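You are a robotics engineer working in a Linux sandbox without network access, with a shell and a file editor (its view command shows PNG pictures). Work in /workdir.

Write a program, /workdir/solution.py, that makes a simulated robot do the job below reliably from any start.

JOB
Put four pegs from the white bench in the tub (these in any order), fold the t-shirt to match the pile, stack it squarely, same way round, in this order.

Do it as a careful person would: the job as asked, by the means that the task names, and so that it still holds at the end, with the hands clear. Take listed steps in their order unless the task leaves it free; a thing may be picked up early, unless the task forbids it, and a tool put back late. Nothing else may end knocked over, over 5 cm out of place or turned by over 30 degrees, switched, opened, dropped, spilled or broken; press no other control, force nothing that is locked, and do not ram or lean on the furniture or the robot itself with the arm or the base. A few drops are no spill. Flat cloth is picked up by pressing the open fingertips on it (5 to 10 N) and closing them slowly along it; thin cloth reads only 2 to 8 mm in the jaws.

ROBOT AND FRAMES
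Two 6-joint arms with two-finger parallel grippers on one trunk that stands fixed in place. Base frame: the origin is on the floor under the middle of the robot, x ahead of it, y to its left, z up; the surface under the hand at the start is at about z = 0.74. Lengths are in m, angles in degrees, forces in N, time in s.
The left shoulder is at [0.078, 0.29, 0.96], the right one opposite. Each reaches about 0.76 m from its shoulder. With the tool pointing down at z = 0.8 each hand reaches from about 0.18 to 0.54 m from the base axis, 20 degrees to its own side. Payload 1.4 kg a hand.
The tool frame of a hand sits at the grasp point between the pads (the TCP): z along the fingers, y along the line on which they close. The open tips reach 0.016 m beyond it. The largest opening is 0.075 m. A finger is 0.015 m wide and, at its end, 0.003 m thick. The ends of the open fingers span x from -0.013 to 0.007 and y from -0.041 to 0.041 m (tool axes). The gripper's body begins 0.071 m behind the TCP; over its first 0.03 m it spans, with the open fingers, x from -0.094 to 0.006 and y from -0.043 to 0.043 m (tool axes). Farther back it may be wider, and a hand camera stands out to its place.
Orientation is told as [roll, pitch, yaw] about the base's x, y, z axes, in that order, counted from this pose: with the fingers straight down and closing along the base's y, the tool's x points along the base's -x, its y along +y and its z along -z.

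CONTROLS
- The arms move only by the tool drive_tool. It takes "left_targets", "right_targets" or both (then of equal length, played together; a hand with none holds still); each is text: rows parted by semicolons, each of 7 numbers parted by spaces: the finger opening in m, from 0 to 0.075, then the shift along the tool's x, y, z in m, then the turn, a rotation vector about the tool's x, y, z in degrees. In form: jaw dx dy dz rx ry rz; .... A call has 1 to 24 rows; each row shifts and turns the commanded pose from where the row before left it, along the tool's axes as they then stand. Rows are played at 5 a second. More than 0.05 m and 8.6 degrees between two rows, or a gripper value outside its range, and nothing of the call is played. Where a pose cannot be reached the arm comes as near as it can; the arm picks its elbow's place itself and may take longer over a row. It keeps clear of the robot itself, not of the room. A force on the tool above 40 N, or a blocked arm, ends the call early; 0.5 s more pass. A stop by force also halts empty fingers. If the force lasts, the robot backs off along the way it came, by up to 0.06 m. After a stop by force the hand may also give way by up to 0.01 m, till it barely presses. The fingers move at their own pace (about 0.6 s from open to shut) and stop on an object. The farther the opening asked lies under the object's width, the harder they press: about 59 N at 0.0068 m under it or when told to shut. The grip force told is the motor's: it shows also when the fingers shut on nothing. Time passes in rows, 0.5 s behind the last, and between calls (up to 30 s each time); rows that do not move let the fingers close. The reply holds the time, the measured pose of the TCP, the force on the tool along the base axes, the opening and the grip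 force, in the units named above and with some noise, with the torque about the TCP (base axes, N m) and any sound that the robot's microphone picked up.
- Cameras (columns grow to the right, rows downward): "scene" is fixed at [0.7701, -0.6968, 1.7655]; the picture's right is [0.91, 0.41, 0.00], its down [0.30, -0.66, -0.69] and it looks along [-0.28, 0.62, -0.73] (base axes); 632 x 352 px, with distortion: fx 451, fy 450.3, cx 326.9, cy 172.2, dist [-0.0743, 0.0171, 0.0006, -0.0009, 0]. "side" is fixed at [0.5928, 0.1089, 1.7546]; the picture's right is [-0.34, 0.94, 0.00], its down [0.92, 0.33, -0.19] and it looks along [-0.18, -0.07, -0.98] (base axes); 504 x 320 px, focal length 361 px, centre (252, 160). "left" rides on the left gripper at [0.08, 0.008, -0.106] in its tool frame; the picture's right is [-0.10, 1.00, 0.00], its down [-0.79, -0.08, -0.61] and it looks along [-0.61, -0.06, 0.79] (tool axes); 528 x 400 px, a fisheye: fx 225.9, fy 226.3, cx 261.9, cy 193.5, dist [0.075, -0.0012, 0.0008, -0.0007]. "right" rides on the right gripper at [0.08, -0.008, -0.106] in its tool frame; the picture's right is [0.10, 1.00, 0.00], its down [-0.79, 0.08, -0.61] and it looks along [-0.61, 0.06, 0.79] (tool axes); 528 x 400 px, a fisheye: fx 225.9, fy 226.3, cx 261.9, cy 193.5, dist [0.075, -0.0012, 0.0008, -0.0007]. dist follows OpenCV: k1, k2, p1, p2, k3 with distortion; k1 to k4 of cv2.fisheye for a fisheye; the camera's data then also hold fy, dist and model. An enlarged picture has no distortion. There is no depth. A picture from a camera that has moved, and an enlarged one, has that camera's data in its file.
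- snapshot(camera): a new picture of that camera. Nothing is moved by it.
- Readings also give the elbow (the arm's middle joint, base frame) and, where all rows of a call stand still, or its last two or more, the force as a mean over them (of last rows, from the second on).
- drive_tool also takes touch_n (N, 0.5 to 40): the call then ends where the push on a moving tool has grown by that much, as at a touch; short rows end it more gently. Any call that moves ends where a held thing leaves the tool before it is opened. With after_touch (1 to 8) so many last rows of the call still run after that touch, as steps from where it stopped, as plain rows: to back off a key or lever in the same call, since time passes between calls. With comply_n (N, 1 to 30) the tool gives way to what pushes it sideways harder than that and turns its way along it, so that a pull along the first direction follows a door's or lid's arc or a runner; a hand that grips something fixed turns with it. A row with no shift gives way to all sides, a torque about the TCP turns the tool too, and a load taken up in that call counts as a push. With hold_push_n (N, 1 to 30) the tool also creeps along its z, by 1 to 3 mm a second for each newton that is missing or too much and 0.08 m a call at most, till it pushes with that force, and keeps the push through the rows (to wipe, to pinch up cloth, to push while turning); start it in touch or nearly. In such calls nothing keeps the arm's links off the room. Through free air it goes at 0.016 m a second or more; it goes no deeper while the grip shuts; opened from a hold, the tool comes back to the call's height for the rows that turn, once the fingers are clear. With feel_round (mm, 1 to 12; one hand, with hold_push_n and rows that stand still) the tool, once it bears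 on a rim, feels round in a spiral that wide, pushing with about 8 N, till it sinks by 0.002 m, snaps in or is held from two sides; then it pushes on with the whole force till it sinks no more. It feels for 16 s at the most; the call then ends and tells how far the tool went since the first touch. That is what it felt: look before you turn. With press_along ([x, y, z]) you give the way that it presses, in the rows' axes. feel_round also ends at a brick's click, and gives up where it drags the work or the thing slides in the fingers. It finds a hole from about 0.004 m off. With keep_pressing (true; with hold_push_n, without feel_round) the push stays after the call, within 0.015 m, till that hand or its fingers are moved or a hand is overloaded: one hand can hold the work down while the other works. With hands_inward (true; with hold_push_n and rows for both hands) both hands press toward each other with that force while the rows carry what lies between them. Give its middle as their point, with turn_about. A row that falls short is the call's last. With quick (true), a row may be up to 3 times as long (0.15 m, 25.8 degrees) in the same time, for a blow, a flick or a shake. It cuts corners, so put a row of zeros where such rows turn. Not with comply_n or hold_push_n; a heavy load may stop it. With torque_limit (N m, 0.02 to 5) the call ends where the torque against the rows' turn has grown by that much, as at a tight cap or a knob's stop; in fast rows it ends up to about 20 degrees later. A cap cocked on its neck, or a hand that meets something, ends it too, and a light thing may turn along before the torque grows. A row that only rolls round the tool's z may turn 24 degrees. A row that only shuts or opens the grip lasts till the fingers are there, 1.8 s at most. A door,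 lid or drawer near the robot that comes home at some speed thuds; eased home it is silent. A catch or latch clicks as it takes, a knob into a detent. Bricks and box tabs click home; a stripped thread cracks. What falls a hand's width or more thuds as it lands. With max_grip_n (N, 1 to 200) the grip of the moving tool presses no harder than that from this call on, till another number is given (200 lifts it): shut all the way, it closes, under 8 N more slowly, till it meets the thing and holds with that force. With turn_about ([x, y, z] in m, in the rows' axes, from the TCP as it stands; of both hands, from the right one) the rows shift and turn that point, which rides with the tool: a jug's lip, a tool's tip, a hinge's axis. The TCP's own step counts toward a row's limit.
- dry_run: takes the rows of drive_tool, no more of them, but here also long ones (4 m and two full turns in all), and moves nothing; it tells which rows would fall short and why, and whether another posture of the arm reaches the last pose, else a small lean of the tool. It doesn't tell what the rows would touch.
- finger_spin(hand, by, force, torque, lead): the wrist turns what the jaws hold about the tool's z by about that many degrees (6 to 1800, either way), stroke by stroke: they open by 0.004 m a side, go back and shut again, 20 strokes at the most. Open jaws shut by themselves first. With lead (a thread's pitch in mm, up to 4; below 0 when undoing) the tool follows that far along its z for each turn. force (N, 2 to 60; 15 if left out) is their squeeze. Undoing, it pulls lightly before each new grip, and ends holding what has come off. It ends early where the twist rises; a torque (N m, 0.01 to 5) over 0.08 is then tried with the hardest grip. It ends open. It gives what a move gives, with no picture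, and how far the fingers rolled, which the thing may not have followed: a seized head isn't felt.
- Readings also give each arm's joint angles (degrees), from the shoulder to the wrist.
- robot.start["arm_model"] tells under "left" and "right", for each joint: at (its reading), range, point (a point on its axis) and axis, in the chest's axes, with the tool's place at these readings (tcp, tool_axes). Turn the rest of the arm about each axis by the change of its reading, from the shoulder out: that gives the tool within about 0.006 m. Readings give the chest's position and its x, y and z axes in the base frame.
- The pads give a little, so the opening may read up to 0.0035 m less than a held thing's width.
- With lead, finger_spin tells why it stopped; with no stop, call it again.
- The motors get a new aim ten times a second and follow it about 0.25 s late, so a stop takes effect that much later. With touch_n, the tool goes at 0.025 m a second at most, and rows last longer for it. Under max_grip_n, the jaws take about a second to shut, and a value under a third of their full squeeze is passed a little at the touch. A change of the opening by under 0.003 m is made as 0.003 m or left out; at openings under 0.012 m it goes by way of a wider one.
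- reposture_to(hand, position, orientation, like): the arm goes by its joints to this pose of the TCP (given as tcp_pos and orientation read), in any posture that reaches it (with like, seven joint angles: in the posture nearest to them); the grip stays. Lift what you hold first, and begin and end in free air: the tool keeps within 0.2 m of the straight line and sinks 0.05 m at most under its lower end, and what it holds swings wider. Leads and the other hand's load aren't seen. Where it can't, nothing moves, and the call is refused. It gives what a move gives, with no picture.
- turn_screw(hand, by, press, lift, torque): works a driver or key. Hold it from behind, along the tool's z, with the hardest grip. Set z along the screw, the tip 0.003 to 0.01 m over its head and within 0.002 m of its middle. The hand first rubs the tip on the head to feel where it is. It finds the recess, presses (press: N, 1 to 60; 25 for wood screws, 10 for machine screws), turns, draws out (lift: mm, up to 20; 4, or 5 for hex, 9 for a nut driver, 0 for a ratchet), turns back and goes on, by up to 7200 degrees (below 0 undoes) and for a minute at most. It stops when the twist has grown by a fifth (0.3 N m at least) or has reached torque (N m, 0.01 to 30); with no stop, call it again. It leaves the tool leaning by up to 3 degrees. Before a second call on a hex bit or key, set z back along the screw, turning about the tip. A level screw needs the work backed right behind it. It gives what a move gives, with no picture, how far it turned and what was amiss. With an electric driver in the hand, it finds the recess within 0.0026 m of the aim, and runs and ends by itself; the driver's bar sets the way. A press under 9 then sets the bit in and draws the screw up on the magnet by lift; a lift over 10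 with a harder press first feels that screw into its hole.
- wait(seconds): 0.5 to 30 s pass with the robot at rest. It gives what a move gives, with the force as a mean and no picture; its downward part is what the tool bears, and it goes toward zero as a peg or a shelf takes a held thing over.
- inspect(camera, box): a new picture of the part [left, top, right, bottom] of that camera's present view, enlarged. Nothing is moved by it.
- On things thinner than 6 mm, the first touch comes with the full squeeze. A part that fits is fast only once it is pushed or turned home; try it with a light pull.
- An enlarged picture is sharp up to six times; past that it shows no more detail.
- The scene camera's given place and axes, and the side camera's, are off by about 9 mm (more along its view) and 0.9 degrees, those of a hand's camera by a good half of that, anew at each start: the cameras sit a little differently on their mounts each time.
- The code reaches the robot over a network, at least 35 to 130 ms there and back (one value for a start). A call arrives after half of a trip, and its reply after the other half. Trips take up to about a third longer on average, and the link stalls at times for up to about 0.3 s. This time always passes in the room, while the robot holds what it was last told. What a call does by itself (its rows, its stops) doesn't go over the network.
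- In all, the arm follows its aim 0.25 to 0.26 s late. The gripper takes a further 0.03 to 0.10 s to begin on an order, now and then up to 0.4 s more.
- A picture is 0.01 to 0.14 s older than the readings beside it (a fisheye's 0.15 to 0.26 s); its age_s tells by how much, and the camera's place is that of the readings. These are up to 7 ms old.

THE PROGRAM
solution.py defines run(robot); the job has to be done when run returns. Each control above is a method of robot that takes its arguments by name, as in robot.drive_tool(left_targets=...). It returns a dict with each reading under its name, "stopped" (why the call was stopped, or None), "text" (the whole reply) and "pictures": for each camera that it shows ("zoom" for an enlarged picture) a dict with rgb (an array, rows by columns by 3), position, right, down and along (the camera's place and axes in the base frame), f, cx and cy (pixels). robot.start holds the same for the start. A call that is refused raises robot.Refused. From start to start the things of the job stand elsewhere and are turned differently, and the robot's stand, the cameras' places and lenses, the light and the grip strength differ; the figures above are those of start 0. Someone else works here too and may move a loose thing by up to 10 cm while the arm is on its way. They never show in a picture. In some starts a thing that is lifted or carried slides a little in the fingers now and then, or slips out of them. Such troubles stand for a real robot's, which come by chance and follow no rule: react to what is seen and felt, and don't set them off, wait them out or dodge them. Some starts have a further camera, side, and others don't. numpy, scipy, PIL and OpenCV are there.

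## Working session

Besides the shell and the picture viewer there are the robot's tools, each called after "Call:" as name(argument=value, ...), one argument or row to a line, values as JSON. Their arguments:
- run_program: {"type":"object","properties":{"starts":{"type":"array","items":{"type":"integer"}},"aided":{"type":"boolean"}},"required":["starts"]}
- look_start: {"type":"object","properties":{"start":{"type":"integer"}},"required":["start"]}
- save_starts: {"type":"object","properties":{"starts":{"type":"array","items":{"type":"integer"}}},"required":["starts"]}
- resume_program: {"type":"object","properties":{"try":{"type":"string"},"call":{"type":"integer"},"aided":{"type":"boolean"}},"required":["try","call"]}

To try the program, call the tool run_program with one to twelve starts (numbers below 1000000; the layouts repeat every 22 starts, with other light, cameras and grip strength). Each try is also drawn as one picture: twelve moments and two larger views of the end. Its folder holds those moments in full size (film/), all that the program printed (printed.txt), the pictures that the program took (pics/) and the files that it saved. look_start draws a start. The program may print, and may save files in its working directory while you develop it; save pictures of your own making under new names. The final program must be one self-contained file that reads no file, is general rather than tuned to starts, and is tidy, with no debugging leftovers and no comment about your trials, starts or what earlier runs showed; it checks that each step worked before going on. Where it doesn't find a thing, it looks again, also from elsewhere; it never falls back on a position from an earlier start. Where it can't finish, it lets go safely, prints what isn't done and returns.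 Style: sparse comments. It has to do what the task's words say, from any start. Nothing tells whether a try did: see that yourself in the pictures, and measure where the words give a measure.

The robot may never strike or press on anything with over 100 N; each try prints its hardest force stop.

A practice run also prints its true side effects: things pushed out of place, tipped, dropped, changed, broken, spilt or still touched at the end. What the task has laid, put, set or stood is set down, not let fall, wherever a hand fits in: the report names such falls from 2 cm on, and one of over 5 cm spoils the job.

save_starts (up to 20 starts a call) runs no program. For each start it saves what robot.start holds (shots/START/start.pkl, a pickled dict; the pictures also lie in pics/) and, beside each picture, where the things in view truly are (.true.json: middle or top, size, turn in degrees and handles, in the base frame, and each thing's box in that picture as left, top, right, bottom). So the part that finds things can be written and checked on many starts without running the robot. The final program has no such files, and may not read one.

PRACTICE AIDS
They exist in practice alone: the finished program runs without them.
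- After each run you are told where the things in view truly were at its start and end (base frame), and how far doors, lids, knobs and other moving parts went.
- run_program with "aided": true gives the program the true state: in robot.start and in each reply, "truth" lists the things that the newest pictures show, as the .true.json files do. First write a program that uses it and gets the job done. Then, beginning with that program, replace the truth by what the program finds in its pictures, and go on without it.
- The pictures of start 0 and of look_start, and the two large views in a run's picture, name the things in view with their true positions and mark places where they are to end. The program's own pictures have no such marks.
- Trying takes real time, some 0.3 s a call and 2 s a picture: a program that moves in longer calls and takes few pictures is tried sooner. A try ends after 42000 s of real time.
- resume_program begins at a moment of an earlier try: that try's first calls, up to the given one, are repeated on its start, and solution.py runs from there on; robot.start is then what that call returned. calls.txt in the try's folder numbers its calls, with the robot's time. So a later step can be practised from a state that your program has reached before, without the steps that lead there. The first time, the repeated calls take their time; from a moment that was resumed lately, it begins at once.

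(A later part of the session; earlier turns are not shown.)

```bash
cd /workdir; cat src/c_body.py
```

```text
# ---------------------------------------------------------------- motion

# How firmly a hand's yaw, lean and sideways tilt are held to the wish, per degree.
LOOSE = (0.004, 0.008, 0.008)
LEVEL = (0.03, 0.02, 0.6)
SQUARE = (0.1, 0.02, 0.3)
SUPPLE = (0.04, 0.025, 0.025)
STIFF = (0.2, 0.1, 0.1)
RIGID = (0.6, 0.6, 0.6)
PARK = np.array([26.0, -32, 66, 83, 70, 83])
TRUNK_HALF = np.array([0.167, 0.42])
TRUNK_HEIGHTS = (0.82, 0.86)

# A place for the fingertips, with the yaw and slant wished there and the tie to the station before.
Station = namedtuple("Station", "tip yaw firm tie slant", defaults=(LOOSE, SUPPLE, (0, 0)))
Plan = namedtuple("Plan", "cost poses")
Row = namedtuple("Row", "pos axes jaw press", defaults=(0,))


def tool_axes(angles):
    yaw, lean, tilt = np.moveaxis(np.asarray(angles, float), -1, 0)
    return turn(UP * yaw[..., None]) @ turn(np.stack([tilt, -lean, 0 * yaw], -1)) @ DOWNWARD


def tip_of(pose):
    return pose[0] + TIP * pose[1][:, 2]


def yaw_of(pose):
    return heading(pose[1][:, 1]) - 90


def apart(a, b):
    """For each ball of a, its gap to the nearest ball of b."""
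    p, q = a[..., :3], np.swapaxes(b[..., :3], -1, -2)
    squares = (p * p).sum(-1)[..., None] + (q * q).sum(-2)[..., None, :] - 2 * p @ q
    return (np.sqrt(np.maximum(squares, 0)) - b[..., None, :, 3]).min(-1) - a[..., 3]


def strain_of(slack, softness):
    """Grows smoothly as a limit is neared."""
    excess = (2 - slack) / softness
    return 0.6 * (np.log1p(np.exp(np.clip(excess, -12, 12))) + np.maximum(excess - 12, 0))


def off_box(balls, frame, half, low, high):
    """The gap between each ball and an upright box."""
    x, y, z, radius = np.moveaxis(balls, -1, 0)
    (c, s), dx, dy = frame.axes[0], x - frame.origin[0], y - frame.origin[1]
    off = np.array([abs(c * dx + s * dy) - half[0], abs(c * dy - s * dx) - half[1], np.maximum(low - z, z - high)])
    return np.sqrt((np.maximum(off, 0) ** 2).sum(0)) + np.minimum(off.max(0), 0) - radius


def off_trunk(balls, arm):
    """The gap between each ball of an arm and the trunk, its post, or the arm's own shoulder."""
    middle, is_hand = Frame((0, 0), 0), np.arange(balls.shape[-2]) > 9
    shoulder = off_box(balls, Frame(arm.base, 0), (0.05, 0.06), TRUNK_HEIGHTS[1], 1.0)
    return np.min([off_box(balls, middle, TRUNK_HALF, *TRUNK_HEIGHTS), off_box(balls, middle, (0.04, 0.04), 0.9, 2.0),
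                   np.where(is_hand, shoulder, 1)], 0)


class Room:
    """What the arms have to keep clear of: the bench, the wall on the left, and upright boxes."""

    def __init__(self):
        self.wall, self.boxes = 0.47, {}

    def clearance(self, balls):
        _, y, z, radius = np.moveaxis(balls, -1, 0)
        pressed_in = np.maximum(BENCH - (z - radius)[..., -2:].min(-1, keepdims=True), 0)
        return np.min([z + pressed_in - BENCH - radius, self.wall - y - radius,
                       *(off_box(balls, *box) for box in self.boxes.values())], 0)


class Body:
    """The two arms: where they truly are, and how they can get to other places."""

    def __init__(self, robot):
        self.robot = robot
        self.now = robot.start
        self.room = Room()
        chest = np.array(self.now["chest position"], float)
        self.arm, self.model = ({h: Arm(h, self.now["arm_model"][h], chest) for h in HANDS} for _ in range(2))
        self.order = {h: self.reading(h) for h in HANDS}
        self.row = {h: Row(*self.pose(h), OPEN) for h in HANDS}
        self.aim = {h: self.joints(h) for h in HANDS}
        self.picked_at = dict(self.row)
        self.unsure, self.caution, self.urge = set(), 0.0, 0.0

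    def reading(self, hand):
        angles = self.now[hand + "_orientation"]
        return (np.array(self.now[hand + "_tcp_pos"], float),
                Rotation.from_euler("xyz", angles, degrees=True).as_matrix() @ DOWNWARD)

    def joints(self, hand):
        return self.model[hand].solve(*self.reading(hand))[0]

    def pose(self, hand):
        return self.arm[hand].forward(self.joints(hand))

    def tip(self, hand):
        return tip_of(self.pose(hand))

    def width(self, hand):
        return self.now[hand + "_gripper_width"]

    def force(self, hand):
        return np.array(self.now[hand + "_contact_force"], float)

    def call(self, control, **arguments):
        try:
            self.now = {**self.now, **getattr(self.robot, control)(**arguments)}
        except self.robot.Refused as refusal:
            raise Failure("the robot refused a call (%s)" % refusal) from refusal

    def gaps(self, joints, jaws):
        """For each arm named, the room that its balls leave to the other arm, the trunk and the things around."""
        balls = {h: self.arm[h].balls(joints[h] if h in joints else PARK, jaws[h]) for h in HANDS}
        return {h: (apart(balls[h], balls[OTHER[h]]) - self.caution, off_trunk(balls[h], self.arm[h]) - self.caution,
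                    self.room.clearance(balls[h])) for h in joints}

    def slack(self, hands, tips, angles, jaw):
        """How far these poses are from every limit; one unit is a degree or 2 mm."""
        axes = tool_axes(angles)
        solved = {h: self.arm[h].solve(tips[:, i] - TIP * axes[..., i, :, 2], axes[..., i, :, :])
                  for i, h in enumerate(hands)}
        parts = [room - 3 for _, room in solved.values()]
        for other, trunk, around in self.gaps({h: q for h, (q, _) in solved.items()}, dict.fromkeys(HANDS, jaw)).values():
            parts += [(other[..., :-4] - 0.016) * 500, (trunk - 0.002) * 500, (around[..., :-4] - 0.005) * 500]
        return np.concatenate(parts, -1)

    def first_guesses(self, hand, stations, flips):
        """Wished and trial angles of one hand, for each way round that it may be turned."""
        arm, tips = self.arm[hand], np.array([s.tip for s in stations])
        out, leans = arm.bearing(tips), np.arange(5.0, 110, 5)[:, None]
        for flip in flips:
            yaw = np.array([s.yaw for s in stations], float)
            off = wrap((yaw - out).mean() + flip)
            yaw += off - (yaw - out).mean()
            if abs(off) < 125 or len(flips) == 1:
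                start = out + np.clip(yaw - out, -100, 100)
                trial = np.dstack([start + 0 * leans, leans[..., None] * way(out - start)])
                axes = tool_axes(trial)
                room = arm.solve(tips - TIP * axes[..., 2], axes)[1].min(-1)
                slants = [Frame((0, 0), angle).local(s.slant) for angle, s in zip(yaw, stations)]
                yield np.c_[yaw, slants], trial[np.minimum(room, 7).argmax(0), np.arange(len(yaw))]

    def plan(self, paths, jaw=0.05, flips=(0, 180)):
        """Poses through the stations of each hand, the other being parked; None if there are none."""
        hands = list(paths)
        tips, firm, tie = (np.stack([[s[k] for s in paths[h]] for h in hands], 1).astype(float) for k in (0, 2, 3))
        if max(norm(tips[:, i, :2] - self.arm[h].base).max() for i, h in enumerate(hands)) > 0.76:
            return None
        guesses = list(itertools.product(*(self.first_guesses(h, paths[h], flips) for h in hands)))
        count, size = len(tips), 3 * len(hands)
        wish, x = np.array(guesses).transpose(2, 0, 3, 1, 4).reshape(2, -1, count * size)
        steps = tie.reshape(-1, 1)[size:] * (np.eye(count * size)[size:] - np.eye(count * size)[:-size])
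        spring = np.diag(firm.ravel() ** 2) + steps.T @ steps
        nudges = np.vstack([np.zeros(size), 0.1 * np.eye(size)]).reshape(-1, 1, 1, len(hands), 3)
        best, lowest = None, np.full(len(x), np.inf)
        for stride in np.geomspace(22, 1.5, 20):
            slack = self.slack(hands, tips, x.reshape(-1, count, len(hands), 3) + nudges, jaw)
            strain = strain_of(slack, max(stride / 4, 1))
            pull = (x - wish) @ spring
            cost = (pull * (x - wish)).sum(1) + (strain_of(slack[0], 1) ** 2).sum((1, 2))
            for k in np.flatnonzero(slack[0].min((1, 2)) > -0.5):
                if best is None or cost[k] < best[0]:
                    best = cost[k], x[k].copy()
            slope = (strain[1:] - strain[0]).transpose(1, 2, 0, 3) / 0.1
            matrix = np.tile(spring + 2e-4 * np.eye(count * size), (len(x), 1, 1))
            for k in range(count):
                part = slice(k * size, (k + 1) * size)
                matrix[:, part, part] += slope[:, k] @ np.swapaxes(slope[:, k], 1, 2)
            step = np.linalg.solve(matrix, (pull + apply(slope, strain[0]).reshape(len(x), -1))[..., None])[..., 0]
            x = x - step * np.minimum(1, stride / (abs(step).max(1, keepdims=True) + 1e-9))
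            lowest = np.minimum(lowest, cost)
            going = (abs(step).max(1) > 0.7) & ((stride > 10) | (lowest < 3 * (best[0] if best else 100) + 5))
            x, wish, lowest = x[going], wish[going], lowest[going]
            if not len(x):
                break
        if best is None or best[0] > 150:
            return None
        axes = tool_axes(best[1].reshape(count, -1, 3))
        return Plan(best[0], {h: list(zip(tips[:, i] - TIP * axes[:, i, :, 2], axes[:, i]))
                              for i, h in enumerate(hands)})

    def drive(self, rows, **options):
        """One call with rows for one hand or both; tells whether all of them ran."""
        order, last, aim = dict(self.order), dict(self.row), dict(self.aim)
        for hand, path in rows.items():
            arm, text = self.arm[hand], []
            aims = arm.solve(np.array([row.pos for row in path]), np.array([row.axes for row in path]))[0]
            aims = np.clip(aims, arm.range[:, 0] + 1, arm.range[:, 1] - 1)
            leads = [row.press * arm.pressing(q) if row.press else 0 * q for row, q in zip(path, aims)]
            for pos, axes, row in zip(*self.model[hand].forward(aims + leads), path):
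                last_pos, last_axes = order[hand]
                shift, spin = last_axes.T @ (pos - last_pos), turn_of(last_axes.T @ axes)
                if norm(shift) > 0.0499 or norm(spin) > 8.55:
                    options["quick"] = True
                if last[hand].jaw and not row.jaw:
                    self.picked_at[hand] = row
                order[hand], last[hand] = (pos, axes), row
                text.append(" ".join("%.5f" % v for v in (row.jaw, *shift, *spin)))
            aim[hand] = aims[-1]
            _S[hand] = aims  #DEV
            options[hand + "_targets"] = "; ".join(text)
        self.call("drive_tool", **options)
        self.order, self.row, self.aim = order, last, aim
        short = "out of reach" in self.now["text"]
        if short:
            self.unsure |= set(rows)
        if "would meet" in self.now["text"] or "near the" in (self.now["stopped"] or ""):
            self.caution = min(self.caution + 0.003, 0.009)
        if self.now["stopped"] or short:
            log("cut", [(h, self.joints(h), self.arm[h].bias, len(_S[h]), _S[h].round(1).tolist()) for h in rows])  #DEV
            for hand in rows:
                self.stand(hand, self.reading(hand))
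            return False
        return True

    def stand(self, hand, pose):
        self.order[hand], self.aim[hand] = pose, self.model[hand].solve(*pose)[0]
        shut = self.now[hand + "_grasp_force"] > 10 and self.width(hand) < 0.025
        self.row[hand] = self.row[hand]._replace(jaw=0 if shut else np.clip(self.width(hand), 0.004, OPEN), press=0)

    def let_go(self):
        """Sets down whatever the hands hold, opens them and draws them clear."""
        holding = [h for h in HANDS if not self.row[h].jaw and self.width(h) > 0.0008]
        if any(self.pose(h)[0][2] > self.picked_at[h].pos[2] + 0.095 for h in holding):
            middle = len(holding) > 1 and self.plan({h: [Station([0.4, 0.11 * SIGN[h], BENCH + 0.05], 0)] for h in HANDS})
            back = Plan(0, {h: [(self.picked_at[h].pos + 0.05 * UP, self.picked_at[h].axes)] for h in holding})
            with contextlib.suppress(Failure):
                Move(self).begin(middle or back).attempt()
        move = Move(self).press(holding, 0)
        move.follow({h: [(at(move.last(h).pos, self.picked_at[h].pos[2] + 0.004), move.last(h).axes)] for h in holding}) \
            .attempt(touch_n=12)
        low = [h for h in HANDS if self.tip(h)[2] < BENCH + 0.12 or not self.row[h].jaw]
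        move = Move(self).press(low, 0).grip(low, 0.03).pause(2)
        move.follow({h: [(pos + [np.clip(0.4 - pos[0], -0.02, 0.03), 0, 0.08], axes)]
                     for h in low for pos, axes, _, _ in [move.last(h)]}, 0.2).attempt(max_grip_n=200)

    def park(self):
        """Takes both hands up and back, where they hide nothing and see the whole bench."""
        for _ in range(3):
            with contextlib.suppress(Failure):
                if Move(self).park().attempt():
                    break
        else:
            self.unsure = set(HANDS)
        for hand in sorted(self.unsure):
            pos, axes = self.model[hand].forward(PARK)
            angles = Rotation.from_matrix(axes @ DOWNWARD).as_euler("xyz", degrees=True)
            with contextlib.suppress(Failure):
                self.call("reposture_to", hand=hand, position=pos.tolist(), orientation=angles.tolist(),
                          like=np.insert(PARK, 2, 0).tolist())
                self.stand(hand, self.reading(hand) if self.now["stopped"] else (pos, axes))
                self.unsure.remove(hand)


class Move:
    """Collects the rows of a movement of one hand or both, and plays them."""

    def __init__(self, body):
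        self.body = body
        self.rows = {h: [Row(*body.arm[h].forward(body.aim[h]), *body.row[h][2:])] for h in HANDS}
        self.moving = set()

    def last(self, hand):
        return self.rows[hand][-1]

    def add(self, rows):
        self.moving |= set(rows)
        count = max(map(len, rows.values()), default=0)
        for hand in HANDS:
            self.rows[hand] += rows.get(hand, [self.last(hand)] * count)
        return self

    def follow(self, paths, speed=0.25, jaw=None):
        """Straight lines through the poses of each hand, kept in step; the fingers go to an opening meanwhile."""
        if not paths:
            return self
        first = {h: self.last(h) for h in paths}
        pos, axes = ({h: np.array([p[k] for p in [first[h], *path]]) for h, path in paths.items()} for k in (0, 1))
        spins = {h: turn_of(np.swapaxes(a[:-1], 1, 2) @ a[1:]) for h, a in axes.items()}
        opening = {h: 0 if jaw is None else jaw - first[h].jaw for h in paths}
        effort = np.max([np.maximum(np.maximum(norm(np.diff(pos[h], axis=0)), abs(opening[h]) / 2) * 5 / speed,
                                    norm(spins[h]) / min(8 + 40 * speed, 24)) for h in paths], 0)
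        done = np.r_[0, np.cumsum(effort + 1e-9)]
        shares = np.linspace(0, 1, max(int(done[-1] + 0.97), 1) + 1)[1:]
        marks = np.interp(shares * done[-1], done, np.arange(len(done)))
        legs = np.minimum(marks.astype(int), len(effort) - 1)
        return self.add({h: [Row(pos[h][k] + part * (pos[h][k + 1] - pos[h][k]), axes[h][k] @ turn(part * spins[h][k]),
                                 first[h].jaw + share * opening[h], first[h].press)
                             for k, part, share in zip(legs, marks - legs, shares)] for h in paths})

    def take(self, plan, first, last=None, speed=0.25, jaw=None):
        """Follows a plan from one of its stations to another."""
        last = first if last is None else last
        return self.follow({h: p[first:last + 1 or None] for h, p in plan.poses.items()}, speed, jaw)

    def grip(self, hands, jaw, rows=1):
        """Works the fingers over so many rows; the slight jiggle keeps these rows short."""
        shares = np.linspace(0, 1, rows + 1)[1:]
        return self.add({h: [Row(pos + UP * 2e-4 * (k % 2 - 0.5), axes, was + (jaw - was) * share, press)
                             for k, share in enumerate(shares)] for h in hands for pos, axes, was, press in [self.last(h)]})

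    def press(self, hands, force, rows=1):
        """Changes the force with which the fingertips bear on what is under them."""
        return self.add({h: [self.last(h)._replace(press=press) for press in np.linspace(self.last(h).press, force, rows + 1)[1:]]
                         for h in hands})

    def pause(self, rows):
        return self.add({h: [self.last(h)] * rows for h in self.moving})

    def swing(self, goals, jaws=()):
        """Takes the hands by their joints to these joint angles, bending round what is in the way."""
        body, share = self.body, np.linspace(0, 1, 21)[:, None]
        first = {h: body.arm[h].solve(*self.last(h)[:2])[0] for h in HANDS}
        jaws = {h: jaws[h] if h in jaws else self.last(h).jaw for h in HANDS}
        goals = {h: q for h, q in goals.items() if abs(q - first[h]).max() > 0.3 or jaws[h] != self.last(h).jaw}
        if not goals:
            return self
        dice, best = np.random.default_rng(0), (-np.inf, None)
        for sizes in (np.zeros(5), np.linspace(4, 20, 25), np.linspace(15, 45, 50)):
            ways, stagger = dict(first), np.resize([0, 0.25, -0.25, 0.5, -0.5], (len(sizes), 1, 1)) * (len(goals) - 1)
            for h, goal in goals.items():
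                done = np.clip((share - np.maximum(SIGN[h] * stagger, 0)) / (1 - abs(stagger)), 0, 1)
                bulge = dice.normal([-0.2, -0.5, 0, -0.2, 0, 0], [0.6, 0.4, 0.6, 0.6, 0.4, 0.4], (len(sizes), 1, 6))
                ways[h] = first[h] + (goal - first[h]) * done + bulge * sizes[:, None, None] * np.sin(np.pi * done)
                ways[h] = np.clip(ways[h], body.arm[h].range[:, 0] + [1, 1, 8, 1, 1, 1], body.arm[h].range[:, 1] - 1)
            gaps = body.gaps(ways, jaws)
            ahead = [body.arm[h].outreach(ways[h])[..., None] - 0.03 for h in goals]
            gaps = np.concatenate([gap for h in goals for gap in gaps[h]] + ahead, -1)
            grown = 0.1 * np.maximum(share - abs(stagger), 0)
            need = np.minimum(np.minimum(gaps[:, :1] + grown, gaps[:, -1:] + grown[:, ::-1]), 0.035)
            spare = np.minimum((gaps - need).min((1, 2)) + 0.012, 0)
            if spare.max() > best[0]:
                best = spare.max(), {h: ways[h][spare.argmax()] for h in goals}
            if best[0] >= 0:
                break
        if sizes[0] > 10: log("swing", best[0])  #DEV
        if best[0] < -0.02:
            raise Failure("there is no clear way for the arm")
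        effort = 1e-9
        for h, q in best[1].items():
            pos, axes = body.arm[h].forward(q)
            spins = turn_of(np.swapaxes(axes[:-1], 1, 2) @ axes[1:])
            room = norm(np.maximum(abs(pos[1:]) - [*TRUNK_HALF, TRUNK_HEIGHTS[1]], 0))
            stride = np.interp(room - 5 * body.caution, [0.08, 0.18], [0.04, 0.12])
            effort = np.maximum(effort, np.max([norm(np.diff(pos, axis=0)) / stride, norm(spins) / 22,
                                                abs(np.diff(q, axis=0)).max(1) / 20], 0))
        done = np.r_[0, np.cumsum(effort)]
        pace = np.r_[0.6, np.ones(max(int(np.ceil(done[-1] - 1.5)), 0)), 0.65, 0.25]
        marks = np.cumsum(pace) * done[-1] / pace.sum()
        return self.add({h: [Row(*pose, jaws[h]) for pose in zip(*body.arm[h].forward(
            np.array([np.interp(marks, done, column) for column in q.T]).T))] for h, q in best[1].items()})

    def begin(self, plan, jaw=None, station=0):
        """Swings to a station of a plan, and parks the hand that has no part in it."""
        return self.swing({h: self.body.arm[h].solve(*plan.poses[h][station])[0] if h in plan.poses else PARK
                           for h in HANDS}, {h: jaw for h in plan.poses if jaw is not None})

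    def park(self):
        return self.swing(dict.fromkeys(HANDS, PARK), {h: 0.015 for h in HANDS if self.last(h).jaw}).pause(1)

    def attempt(self, **options):
        count = len(self.rows["left"]) - 1
        return not count or all(self.body.drive({h: [self.rows[h][k] for k in part] for h in self.moving}, **options)
                                for part in np.array_split(np.arange(1, count + 1), -(-count // 24)))

    def play(self, **options):
        if not self.attempt(**options):
            raise Failure("a movement was stopped (%s)" % (self.body.now["stopped"] or "out of reach"))
```

```bash
cd /workdir; cat src/h_hold.py src/i_shirt.py
```

```text
# ---------------------------------------------------------------- holding cloth

ARM_LENGTH = 0.732
PINCH_SWEEP = 0.018
PINCH_DEPTH = 0.002
PINCH_PRESS = 5.0
ONE_LAYER = 0.001
TWO_LAYERS = 0.002


class Miss(Failure):
    """A step failed before it had changed anything."""


def swivel(places):
    """How far the line between two hands is turned from straight across."""
    return wrap(heading(places[0] - places[1]) - 90) if len(places) > 1 else 0.0


def abreast(xy, z, span, turned=0.0):
    """Places for the two hands on either side of a point."""
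    return at(np.asarray(xy) + np.outer([0.5, -0.5], span * way(90 + turned)), np.asarray(z, float))


def outstretched(body, y, z):
    """The farthest places ahead at which the two hands can hold cloth."""
    bases, (offset, height) = np.array([body.arm[h].base for h in HANDS]), body.arm["left"].shoulder
    radius = offset + np.sqrt(ARM_LENGTH ** 2 - (z - height) ** 2)
    return at(np.c_[bases[:, 0] + np.sqrt(radius ** 2 - (y - bases[:, 1]) ** 2), y], z)


def arc(first, last, height, count=6):
    """A course over a bow of this height."""
    angles = np.linspace(0, np.pi, count + 1)[1:]
    return [first + (last - first) * (1 - np.cos(a)) / 2 + np.outer(height, UP) * np.sin(a) for a in angles]


def leaving(course, wipe=0.0):
    """Adds the way off the cloth; a level stroke first wipes the pinched edge flat."""
    step = at(wipe, 0.004) if np.any(wipe) else UP * 0.05
    return [*course, course[-1] + step, course[-1] + step + UP * 0.08]


class Hold:
    """A pinch on the cloth by one hand or both. Each step of a course has a place for each hand's fingertips."""

    def __init__(self, body, pinches, course, hands=HANDS, turns=0.0, firm=LEVEL, guide=LOOSE, floor=BENCH, inset=INSET):
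        points, outward = (np.array(column, float) for column in zip(*pinches))
        jaw = inset + PINCH_SWEEP
        self.body, self.hands, self.jaw, self.twist, self.plan = body, hands, jaw, outward - 90 - swivel(points), None
        ahead = [(places, turned, guide, SUPPLE) for places, turned in zip(course, np.broadcast_to(turns, len(course)))]
        for first, flips in ((-1, (0, 180)), (0, (0,))):
            closing = way(self.twist + 90 + swivel(points))
            spots = points + closing * jaw / 2 * np.clip(1.5 * (closing * way(outward)).sum(1, keepdims=True), -1, 1)
            steps = [(at(spots, floor + 0.11), 0, LOOSE, SUPPLE), (at(spots, floor + 0.026), 0, LOOSE, STIFF),
                     (at(spots, floor - PINCH_DEPTH), 0, firm, RIGID), (at(points, floor - PINCH_DEPTH), 0, LOOSE, RIGID)]
            plan = self.through(steps + ahead[first:], jaw, flips)
            if not plan:
                return
            self.twist = np.array([yaw_of(plan.poses[h][2]) for h in hands]) - swivel(points)
        self.approach, self.plan = (Plan(plan.cost, {h: plan.poses[h][part] for h in hands}) for part in np.s_[:4, 4:])

    def through(self, steps, jaw, flips=(0,)):
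        return self.body.plan({h: [Station(places[i], self.twist[i] + swivel(places) + turned, firm, tie)
                                   for places, turned, firm, tie in steps] for i, h in enumerate(self.hands)}, jaw, flips)

    def onward(self, course):
        """A plan for a further course, from where the hands are."""
        present = np.array([yaw_of(self.body.row[h]) for h in self.hands]) - swivel(self.tips())
        self.twist = present + np.clip(wrap(self.twist - present), -25, 25)
        plan = self.through([(places, 0, LOOSE, SUPPLE) for places in course], 0.03)
        if not plan:
            raise Failure("the hands cannot carry the cloth there")
        return plan

    def tips(self):
        return np.array([self.body.tip(h) for h in self.hands])

    def gripping(self, least=ONE_LAYER):
        return (np.array([self.body.width(h) for h in self.hands]) > least).all()

    def pinch(self, least=ONE_LAYER):
        """Presses the inner finger on the cloth, and sweeps the edge up against it with the outer one."""
        body, plan = self.body, self.approach
        move = Move(body).begin(plan, self.jaw).take(plan, 1, speed=0.25).take(plan, 2, speed=0.07)
        done = move.pause(1).press(self.hands, V.get("press", PINCH_PRESS) + body.urge, 2).take(plan, 3, speed=0.028, jaw=0).attempt()
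        log("pinched", self.tips().tolist(), [body.width(h) for h in self.hands], [body.force(h)[2] for h in self.hands])  #DEV
        held("pinch")  #DEV
        if not self.gripping():
            body.urge = min(body.urge + 1.5, 4.5)
        if not (done and self.gripping(least)):
            raise Miss("the fingers did not get hold of the cloth")

    def lift(self):
        return Move(self.body).press(self.hands, 0)

    def release(self, move, plan):
        """Ends a movement by opening the fingers and leaving by the last two stations of its plan."""
        move.pause(1).grip(self.hands, 0.028, 2).pause(1).take(plan, -2, speed=0.14).take(plan, -1, speed=0.3).park().play()


def easiest(holds):
    holds = [hold for hold in holds if hold.plan]
    log("easiest", [hold.plan.cost for hold in holds])  #DEV
    if not holds:
        raise Miss("the hands cannot reach the cloth there")
    return min(holds, key=lambda hold: hold.plan.cost)
# ---------------------------------------------------------------- spreading and folding

HANG = np.array([0.47, 1.23])
WIDEST = 0.54
WIPE = 0.03
HEM_SWIVEL = -8.0
# Where a side fold is held: so far along the hem from its corner, and along the shoulder from the neck.
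CREASE_GRIPS = np.array([0.047, 0.074])
# With one side folded in: how far the other hem corner, neck point and sleeve tip lie from the crease, and the leeway.
FROM_CREASE = np.array([[0.268, 0.158, 0.36], [0.026, 0.023, 0.032]])
FOLDED_WIDTH = 0.203


class Shirt:
    """Takes the shirt from loose, through one side and both sides folded in, to a packet."""

    def __init__(self, bench):
        self.bench, self.body = bench, bench.body
        self.stage, self.heaped, self.held = "loose", True, None
        self.grips, self.prints = CREASE_GRIPS, [0]
        self.misses = self.creases = 0
        self.dice = np.random.default_rng(0)

    def work(self):
        """One step, chosen by how the shirt lies after the last one."""
        shape, stage = Shape(self.bench.grid, self.bench.shirt), self.stage
        self.stage, self.heaped = "loose", bool(shape.area < 0.045)
        self.prints.append(self.print_area())
        try:
            if stage == "one side" and (found := self.one_side_in(shape)):
                self.fold_far_side(shape, *found)
            elif stage == "strip" and (found := self.strip(shape)):
                self.fold_in_half(shape, found)
            else:
                self.spread(shape)
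            self.misses = 0
        except Miss:
            self.misses = (self.misses + 1) % 5
            self.stage = stage if self.misses < 3 else "loose"
            self.prints.pop()
            raise

    def lane(self, creased):
        """The y on which the shirt is laid out, between the pile and the tub."""
        return np.clip(self.bench.pile.world(corners_of(PILE_HALF))[:, 1].max() + 0.3, V.get("lane", -0.04) * creased, 0.05)

    def print_area(self):
        grid = Grid((0.2, -0.4), (0.85, 0.4), 0.005)
        white, ochre = (footprint(self.bench.sights, colour, grid, [BENCH + 0.008]) for colour in ("white", "ochre"))
        inner = self.bench.grid.sample(morph(self.bench.shirt, cv2.MORPH_ERODE, 5), grid.xy) > 0.5
        return ((white + ochre > 0.5) & inner).sum() * grid.step ** 2

    def just_held(self, pair):
        return self.held is not None and norm(pair[:, None] - self.held).min(1).max() < 0.075

    def inset(self):
        """How far inside the edge the cloth is pinched; deeper after each miss, and on a heap."""
        return INSET + 0.008 * min(self.misses + self.heaped, 2)

    def choices(self, shape):
        """Kinds of hold with the pinches for the left and the right hand, the most telling first."""
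        inset, patient = self.inset(), self.misses < 3
        for side in shape.sides():
            if side.sense < 0 and not self.just_held(side.hem[:1]) and self.creases < 8 and patient:
                pair = [point_on(line, grip) for line, grip in zip(side[1:], self.grips)]
                yield "crease", [Pinch(a - inset * unit(a - b), heading(a - b)) for a, b in (pair, pair[::-1])]
        pairs = [("hem", pair) for pair in shape.hems() if not self.just_held(pair) and patient]
        if not pairs and self.held is not None and 0.26 < norm(self.held[0] - self.held[1]) < 0.38 and shape.shoulders_away():
            corner = shape.corner_near(self.held[1])
            for inward, reach in ((0, 0.675), (0.02, 0.665), (0.04, 0.655), (0.06, 0.635)):
                hem = min(shape.points, key=lambda point: norm(point - corner - [0, inward]))
                shoulder = min(shape.points[norm(shape.points - self.body.arm["right"].base) < reach],
                               key=lambda point: norm(Frame(corner, HEM_SWIVEL).local(point) - [0.44, 0.07]))
                yield "side", [shape.pinch(hem, inset), shape.pinch(shoulder, inset)]
        pairs += [("sleeves", pair) for _, pair in sorted(shape.sleeves(), key=lambda sleeve: sleeve[0])
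                  if not self.just_held(pair) and patient and not self.heaped]
        doubt = 0.03 * (1 + self.misses)
        edges = sorted(shape.edges(), key=lambda edge: 0.25 * self.just_held(edge[1]) - self.dice.normal(edge[0], doubt))
        for kind, pair in pairs + [("any", pair) for _, pair in edges[:12]]:
            for order in sorted((1, -1), key=lambda order: abs(swivel(pair[::order]))):
                yield kind, [shape.pinch(corner, inset) for corner in pair[::order]]

    def spread(self, shape):
        """Takes the shirt at two places, lets it hang from them and lays it out.

        Held on the line of a side fold, that side hangs down double and lands folded over the shirt."""
        for kind, pinches in self.choices(shape):
            points, outward = (np.array(column) for column in zip(*pinches))
            if abs(swivel(points)) > 125 or not self.bench.is_free(np.vstack([points, points + INSET * way(outward)])):
                continue
            span = min(norm(points[0] - points[1]) + 0.004, WIDEST)
            place = np.array([HANG[0], self.lane(kind == "crease")])
            height, taut = (1.17, max(span, 0.415)) if kind == "crease" else (HANG[1], span)
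            course = [at(points, BENCH + 0.1), abreast((points.mean(0) + place) / 2, 1.02, span, swivel(points) / 2),
                      abreast(place, height, taut)]
            hold = Hold(self.body, pinches, course, inset=self.inset())
            log("choice", kind, points.tolist(), hold.plan and hold.plan.cost)  #DEV
            if hold.plan:
                draw(points, kind, self.bench)  #DEV
                hold.pinch([TWO_LAYERS if kind == "crease" and self.misses < 2 else ONE_LAYER, ONE_LAYER])
                self.held, self.creases = None, (self.creases + 1) * (kind == "crease")
                hold.lift().take(hold.plan, 0, speed=0.25).take(hold.plan, 1, 2, speed=0.4).play()
                span = self.stretch(hold, place, height, taut)
                held("hang")  #DEV
                self.stage = "one side" if kind == "crease" else "loose"
                return self.lay_out(hold, span, place[1], kind == "crease")
        return self.fetch(shape)

    def fetch(self, shape):
        """Brings a shirt that both hands cannot reach at once to the middle of the bench."""
        for hand in sorted(HANDS, key=lambda h: norm(shape.cells.mean(0) - self.body.arm[h].base)):
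            goal = np.array([0.45, -0.1 * SIGN[hand]])
            for point in sorted(shape.points[::5], key=lambda point: norm(point - goal) + self.dice.normal(0, 0.02)):
                pinch = shape.pinch(point, self.inset())
                course = leaving([at([pinch.point], BENCH + 0.2), at([goal], BENCH + 0.15), at([goal], BENCH + 0.03)])
                if self.bench.is_free([point]) and (hold := Hold(self.body, [pinch], course, [hand], inset=0.042)).plan:
                    draw([pinch.point, goal], "fetch", self.bench)  #DEV
                    hold.pinch()
                    self.held = None
                    return hold.release(hold.lift().take(hold.plan, 0, -3, speed=0.3), hold.plan)
        raise Failure("the shirt is out of reach")

    def stretch(self, hold, place, height, span):
        """Parts the hands until they lag behind, which shows that the cloth is taut; tells that span."""
        while True:
            reached = norm(np.subtract(*hold.tips()))
            log("stretch", span, reached)  #DEV
            if span - reached > 0.016 or span >= WIDEST or not hold.gripping():
                return reached - V.get("ease", 0.3) * max(span - reached, 0)
            span += np.interp(span - reached, [0.004, 0.012], [0.06, 0.03])
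            Move(self.body).take(hold.onward([abreast(place, height, span)]), 0).play()

    def lay_out(self, hold, span, lane, creased):
        """Lets the shirt hang still at arm's length, and lays it down while drawing back."""
        height, slope, turned = 1.15, (0.25, 0.18), 0
        if span < 0.42 and not creased:
            height, slope, turned = (1.22, (0.11, 0.035), HEM_SWIVEL) if span < 0.36 else (1.26, (0.09, 0.04), 0)
        farthest = outstretched(self.body, abreast([0, lane], 0, span, turned)[:, 1], height)
        frame = Frame((0, lane), turned)
        frame = Frame((frame.local(farthest)[:, 0].min() / frame.axes[0, 0], lane), turned)
        end = max(self.bench.near(lane + np.array([-0.23, 0.23])).max() + 0.04, V.get("near", 0.325) if creased else 0.305) - span / 2 * frame.axes[0, 1]
        end = (end - frame.origin[0]) / frame.axes[0, 0]
        course = [abreast(frame.world([x, 0]), z, span, turned)
                  for x, z in ((0, height), (-slope[0], height - slope[1]), (end + 0.06, BENCH + 0.07), (end, BENCH + 0.02))]
        plan = hold.onward(leaving(course, V.get("wipe", WIPE) * creased * unit(course[-1] - course[-1][::-1])[:, :2]))
        self.held = course[-1][:, :2]
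        move = Move(self.body).take(plan, 0, speed=0.45).pause(V.get("pause", 3))
        hold.release(move.take(plan, 1, 2, speed=V.get("speed", 0.4)).take(plan, 3, speed=0.2), plan)

    def one_side_in(self, shape):
        """A frame along the crease, and the open side, if the shirt lies face down with the other side neatly in."""
        side = next((side for side in shape.sides() if side.sense < 0), None)
        if not side:
            return None
        marks = np.array([side.hem[0], side.shoulder[0], side.shoulder[-1]])
        frame = Frame(marks[0], heading(marks[0] - marks[1]) + 13)
        edge = frame.local(shape.points)
        edge = edge[(edge[:, 1] > 0.18) & (abs(edge[:, 0] + 0.215) < 0.17)]
        if len(edge) < 20 or abs(frame.yaw - 90) > 30:
            return None
        slope, offset = np.polyfit(*edge.T, 1)
        frame = Frame(frame.world([0, offset]), frame.yaw + heading([1, slope]))
        (along, across), marks = frame.local(shape.cells).T, frame.local(marks)
        off, band = -marks[:, 1] - FROM_CREASE[0], along[abs(across + 0.045) < 0.02]
        self.grips = np.clip(self.grips + np.clip(off[:2], -0.015, 0.015) * [0.3, -0.4], CREASE_GRIPS - 0.01, CREASE_GRIPS + 0.01)
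        square = abs([band.max(), band.min()] - marks[:2, 0]).max() < 0.027 and np.ptp(band) > 0.435
        face_down = self.prints[-1] < min(0.0006, self.prints[-2] / 2)
        log("one side", off, [band.max(), band.min()] - marks[:2, 0], np.ptp(band), self.prints[-2:])  #DEV
        return (frame, side) if face_down and square and (abs(off) < FROM_CREASE[1]).all() else None

    def fold_far_side(self, shape, frame, side):
        pinches = [shape.pinch(shape.corner_near(place), self.inset()) for place in (side.hem[0], side.shoulder[-1])]
        grips = frame.local([pinch.point for pinch in pinches])
        crease = np.maximum(-FOLDED_WIDTH, frame.local([side.hem[0], side.shoulder[0]])[:, 1] + [0.052, -0.06])
        ends = np.c_[grips[:, 0], 2 * crease - grips[:, 1] - V.get("allow", [0.01, 0.04])]
        first, last = at(frame.world(grips), BENCH + 0.005), at(frame.world(ends), BENCH + np.array([0.022, 0.028]))
        draw(frame.world([[0, 0], [-.46, 0], [-.46, crease[1]], [0, crease[0]]]))  #DEV
        self.fold("strip", self.folds(pinches, arc(first, last, 0.35 * norm(last - first)), LEVEL, self.inset()))

    def folds(self, pinches, course, firm, inset):
        """The holds by which the hands, one way round or the other, can follow the course of a fold."""
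        draw([pinch.point for pinch in pinches], "fold", self.bench)  #DEV
        course = np.array(leaving(course, V.get("wipe", WIPE) * unit((course[-1] - course[0])[:, :2])))
        holds = [Hold(self.body, pinches[::order], course[:, ::order], firm=firm, inset=inset)
                 for order in (1, -1) if abs(swivel(course[0, ::order])) < 125]
        return [hold for hold in holds if hold.plan]

    def fold(self, stage, holds):
        hold = easiest(holds)
        hold.pinch()
        self.stage = stage
        hold.release(hold.lift().take(hold.plan, 0, -3, speed=0.24), hold.plan)

    def strip(self, shape):
        box = squared(shape, 90)
        log("strip", box.frame.origin, box.frame.yaw, box.half, box.excess, box.fill)  #DEV
        return box if (abs(box.half - [0.222, PILE_HALF[1]]) < [0.03, 0.028]).all() and box.excess < 0.04 else None

    def fold_in_half(self, shape, strip):
        """Lays the shoulders over onto the hem."""
        frame, inset = strip.frame, self.inset() + V.get("deeper", 0.008)
        along, across = frame.local(shape.cells).T
        edges = np.percentile(across[abs(along + strip.half[0] - 0.05) < 0.015], [99, 1])
        for margin, splay, firm in ((0.02, V.get("splay", 25), SQUARE), (0.035, 25, SQUARE), (0.02, 0, LEVEL), (0.035, 0, LEVEL)):
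            sides = edges + [-margin, margin]
            points = np.array([shape.edge_on(Frame(frame.world([0, side]), frame.yaw + 180)) for side in sides]) + inset * frame.axes[0]
            ends = np.c_[V.get("half", -0.033) - frame.local(points)[:, 0], 1.06 * sides - 0.06 * sides.mean()]
            pinches = [Pinch(point, frame.yaw + 180 + turned) for point, turned in zip(points, (-splay, splay))]
            draw(frame.world(corners_of(strip.half)))  #DEV
            if holds := self.folds(pinches, arc(at(points, BENCH + 0.005), at(frame.world(ends), BENCH + 0.032), [0.125] * 2), firm, inset):
                break
        self.fold("packet", holds)
```

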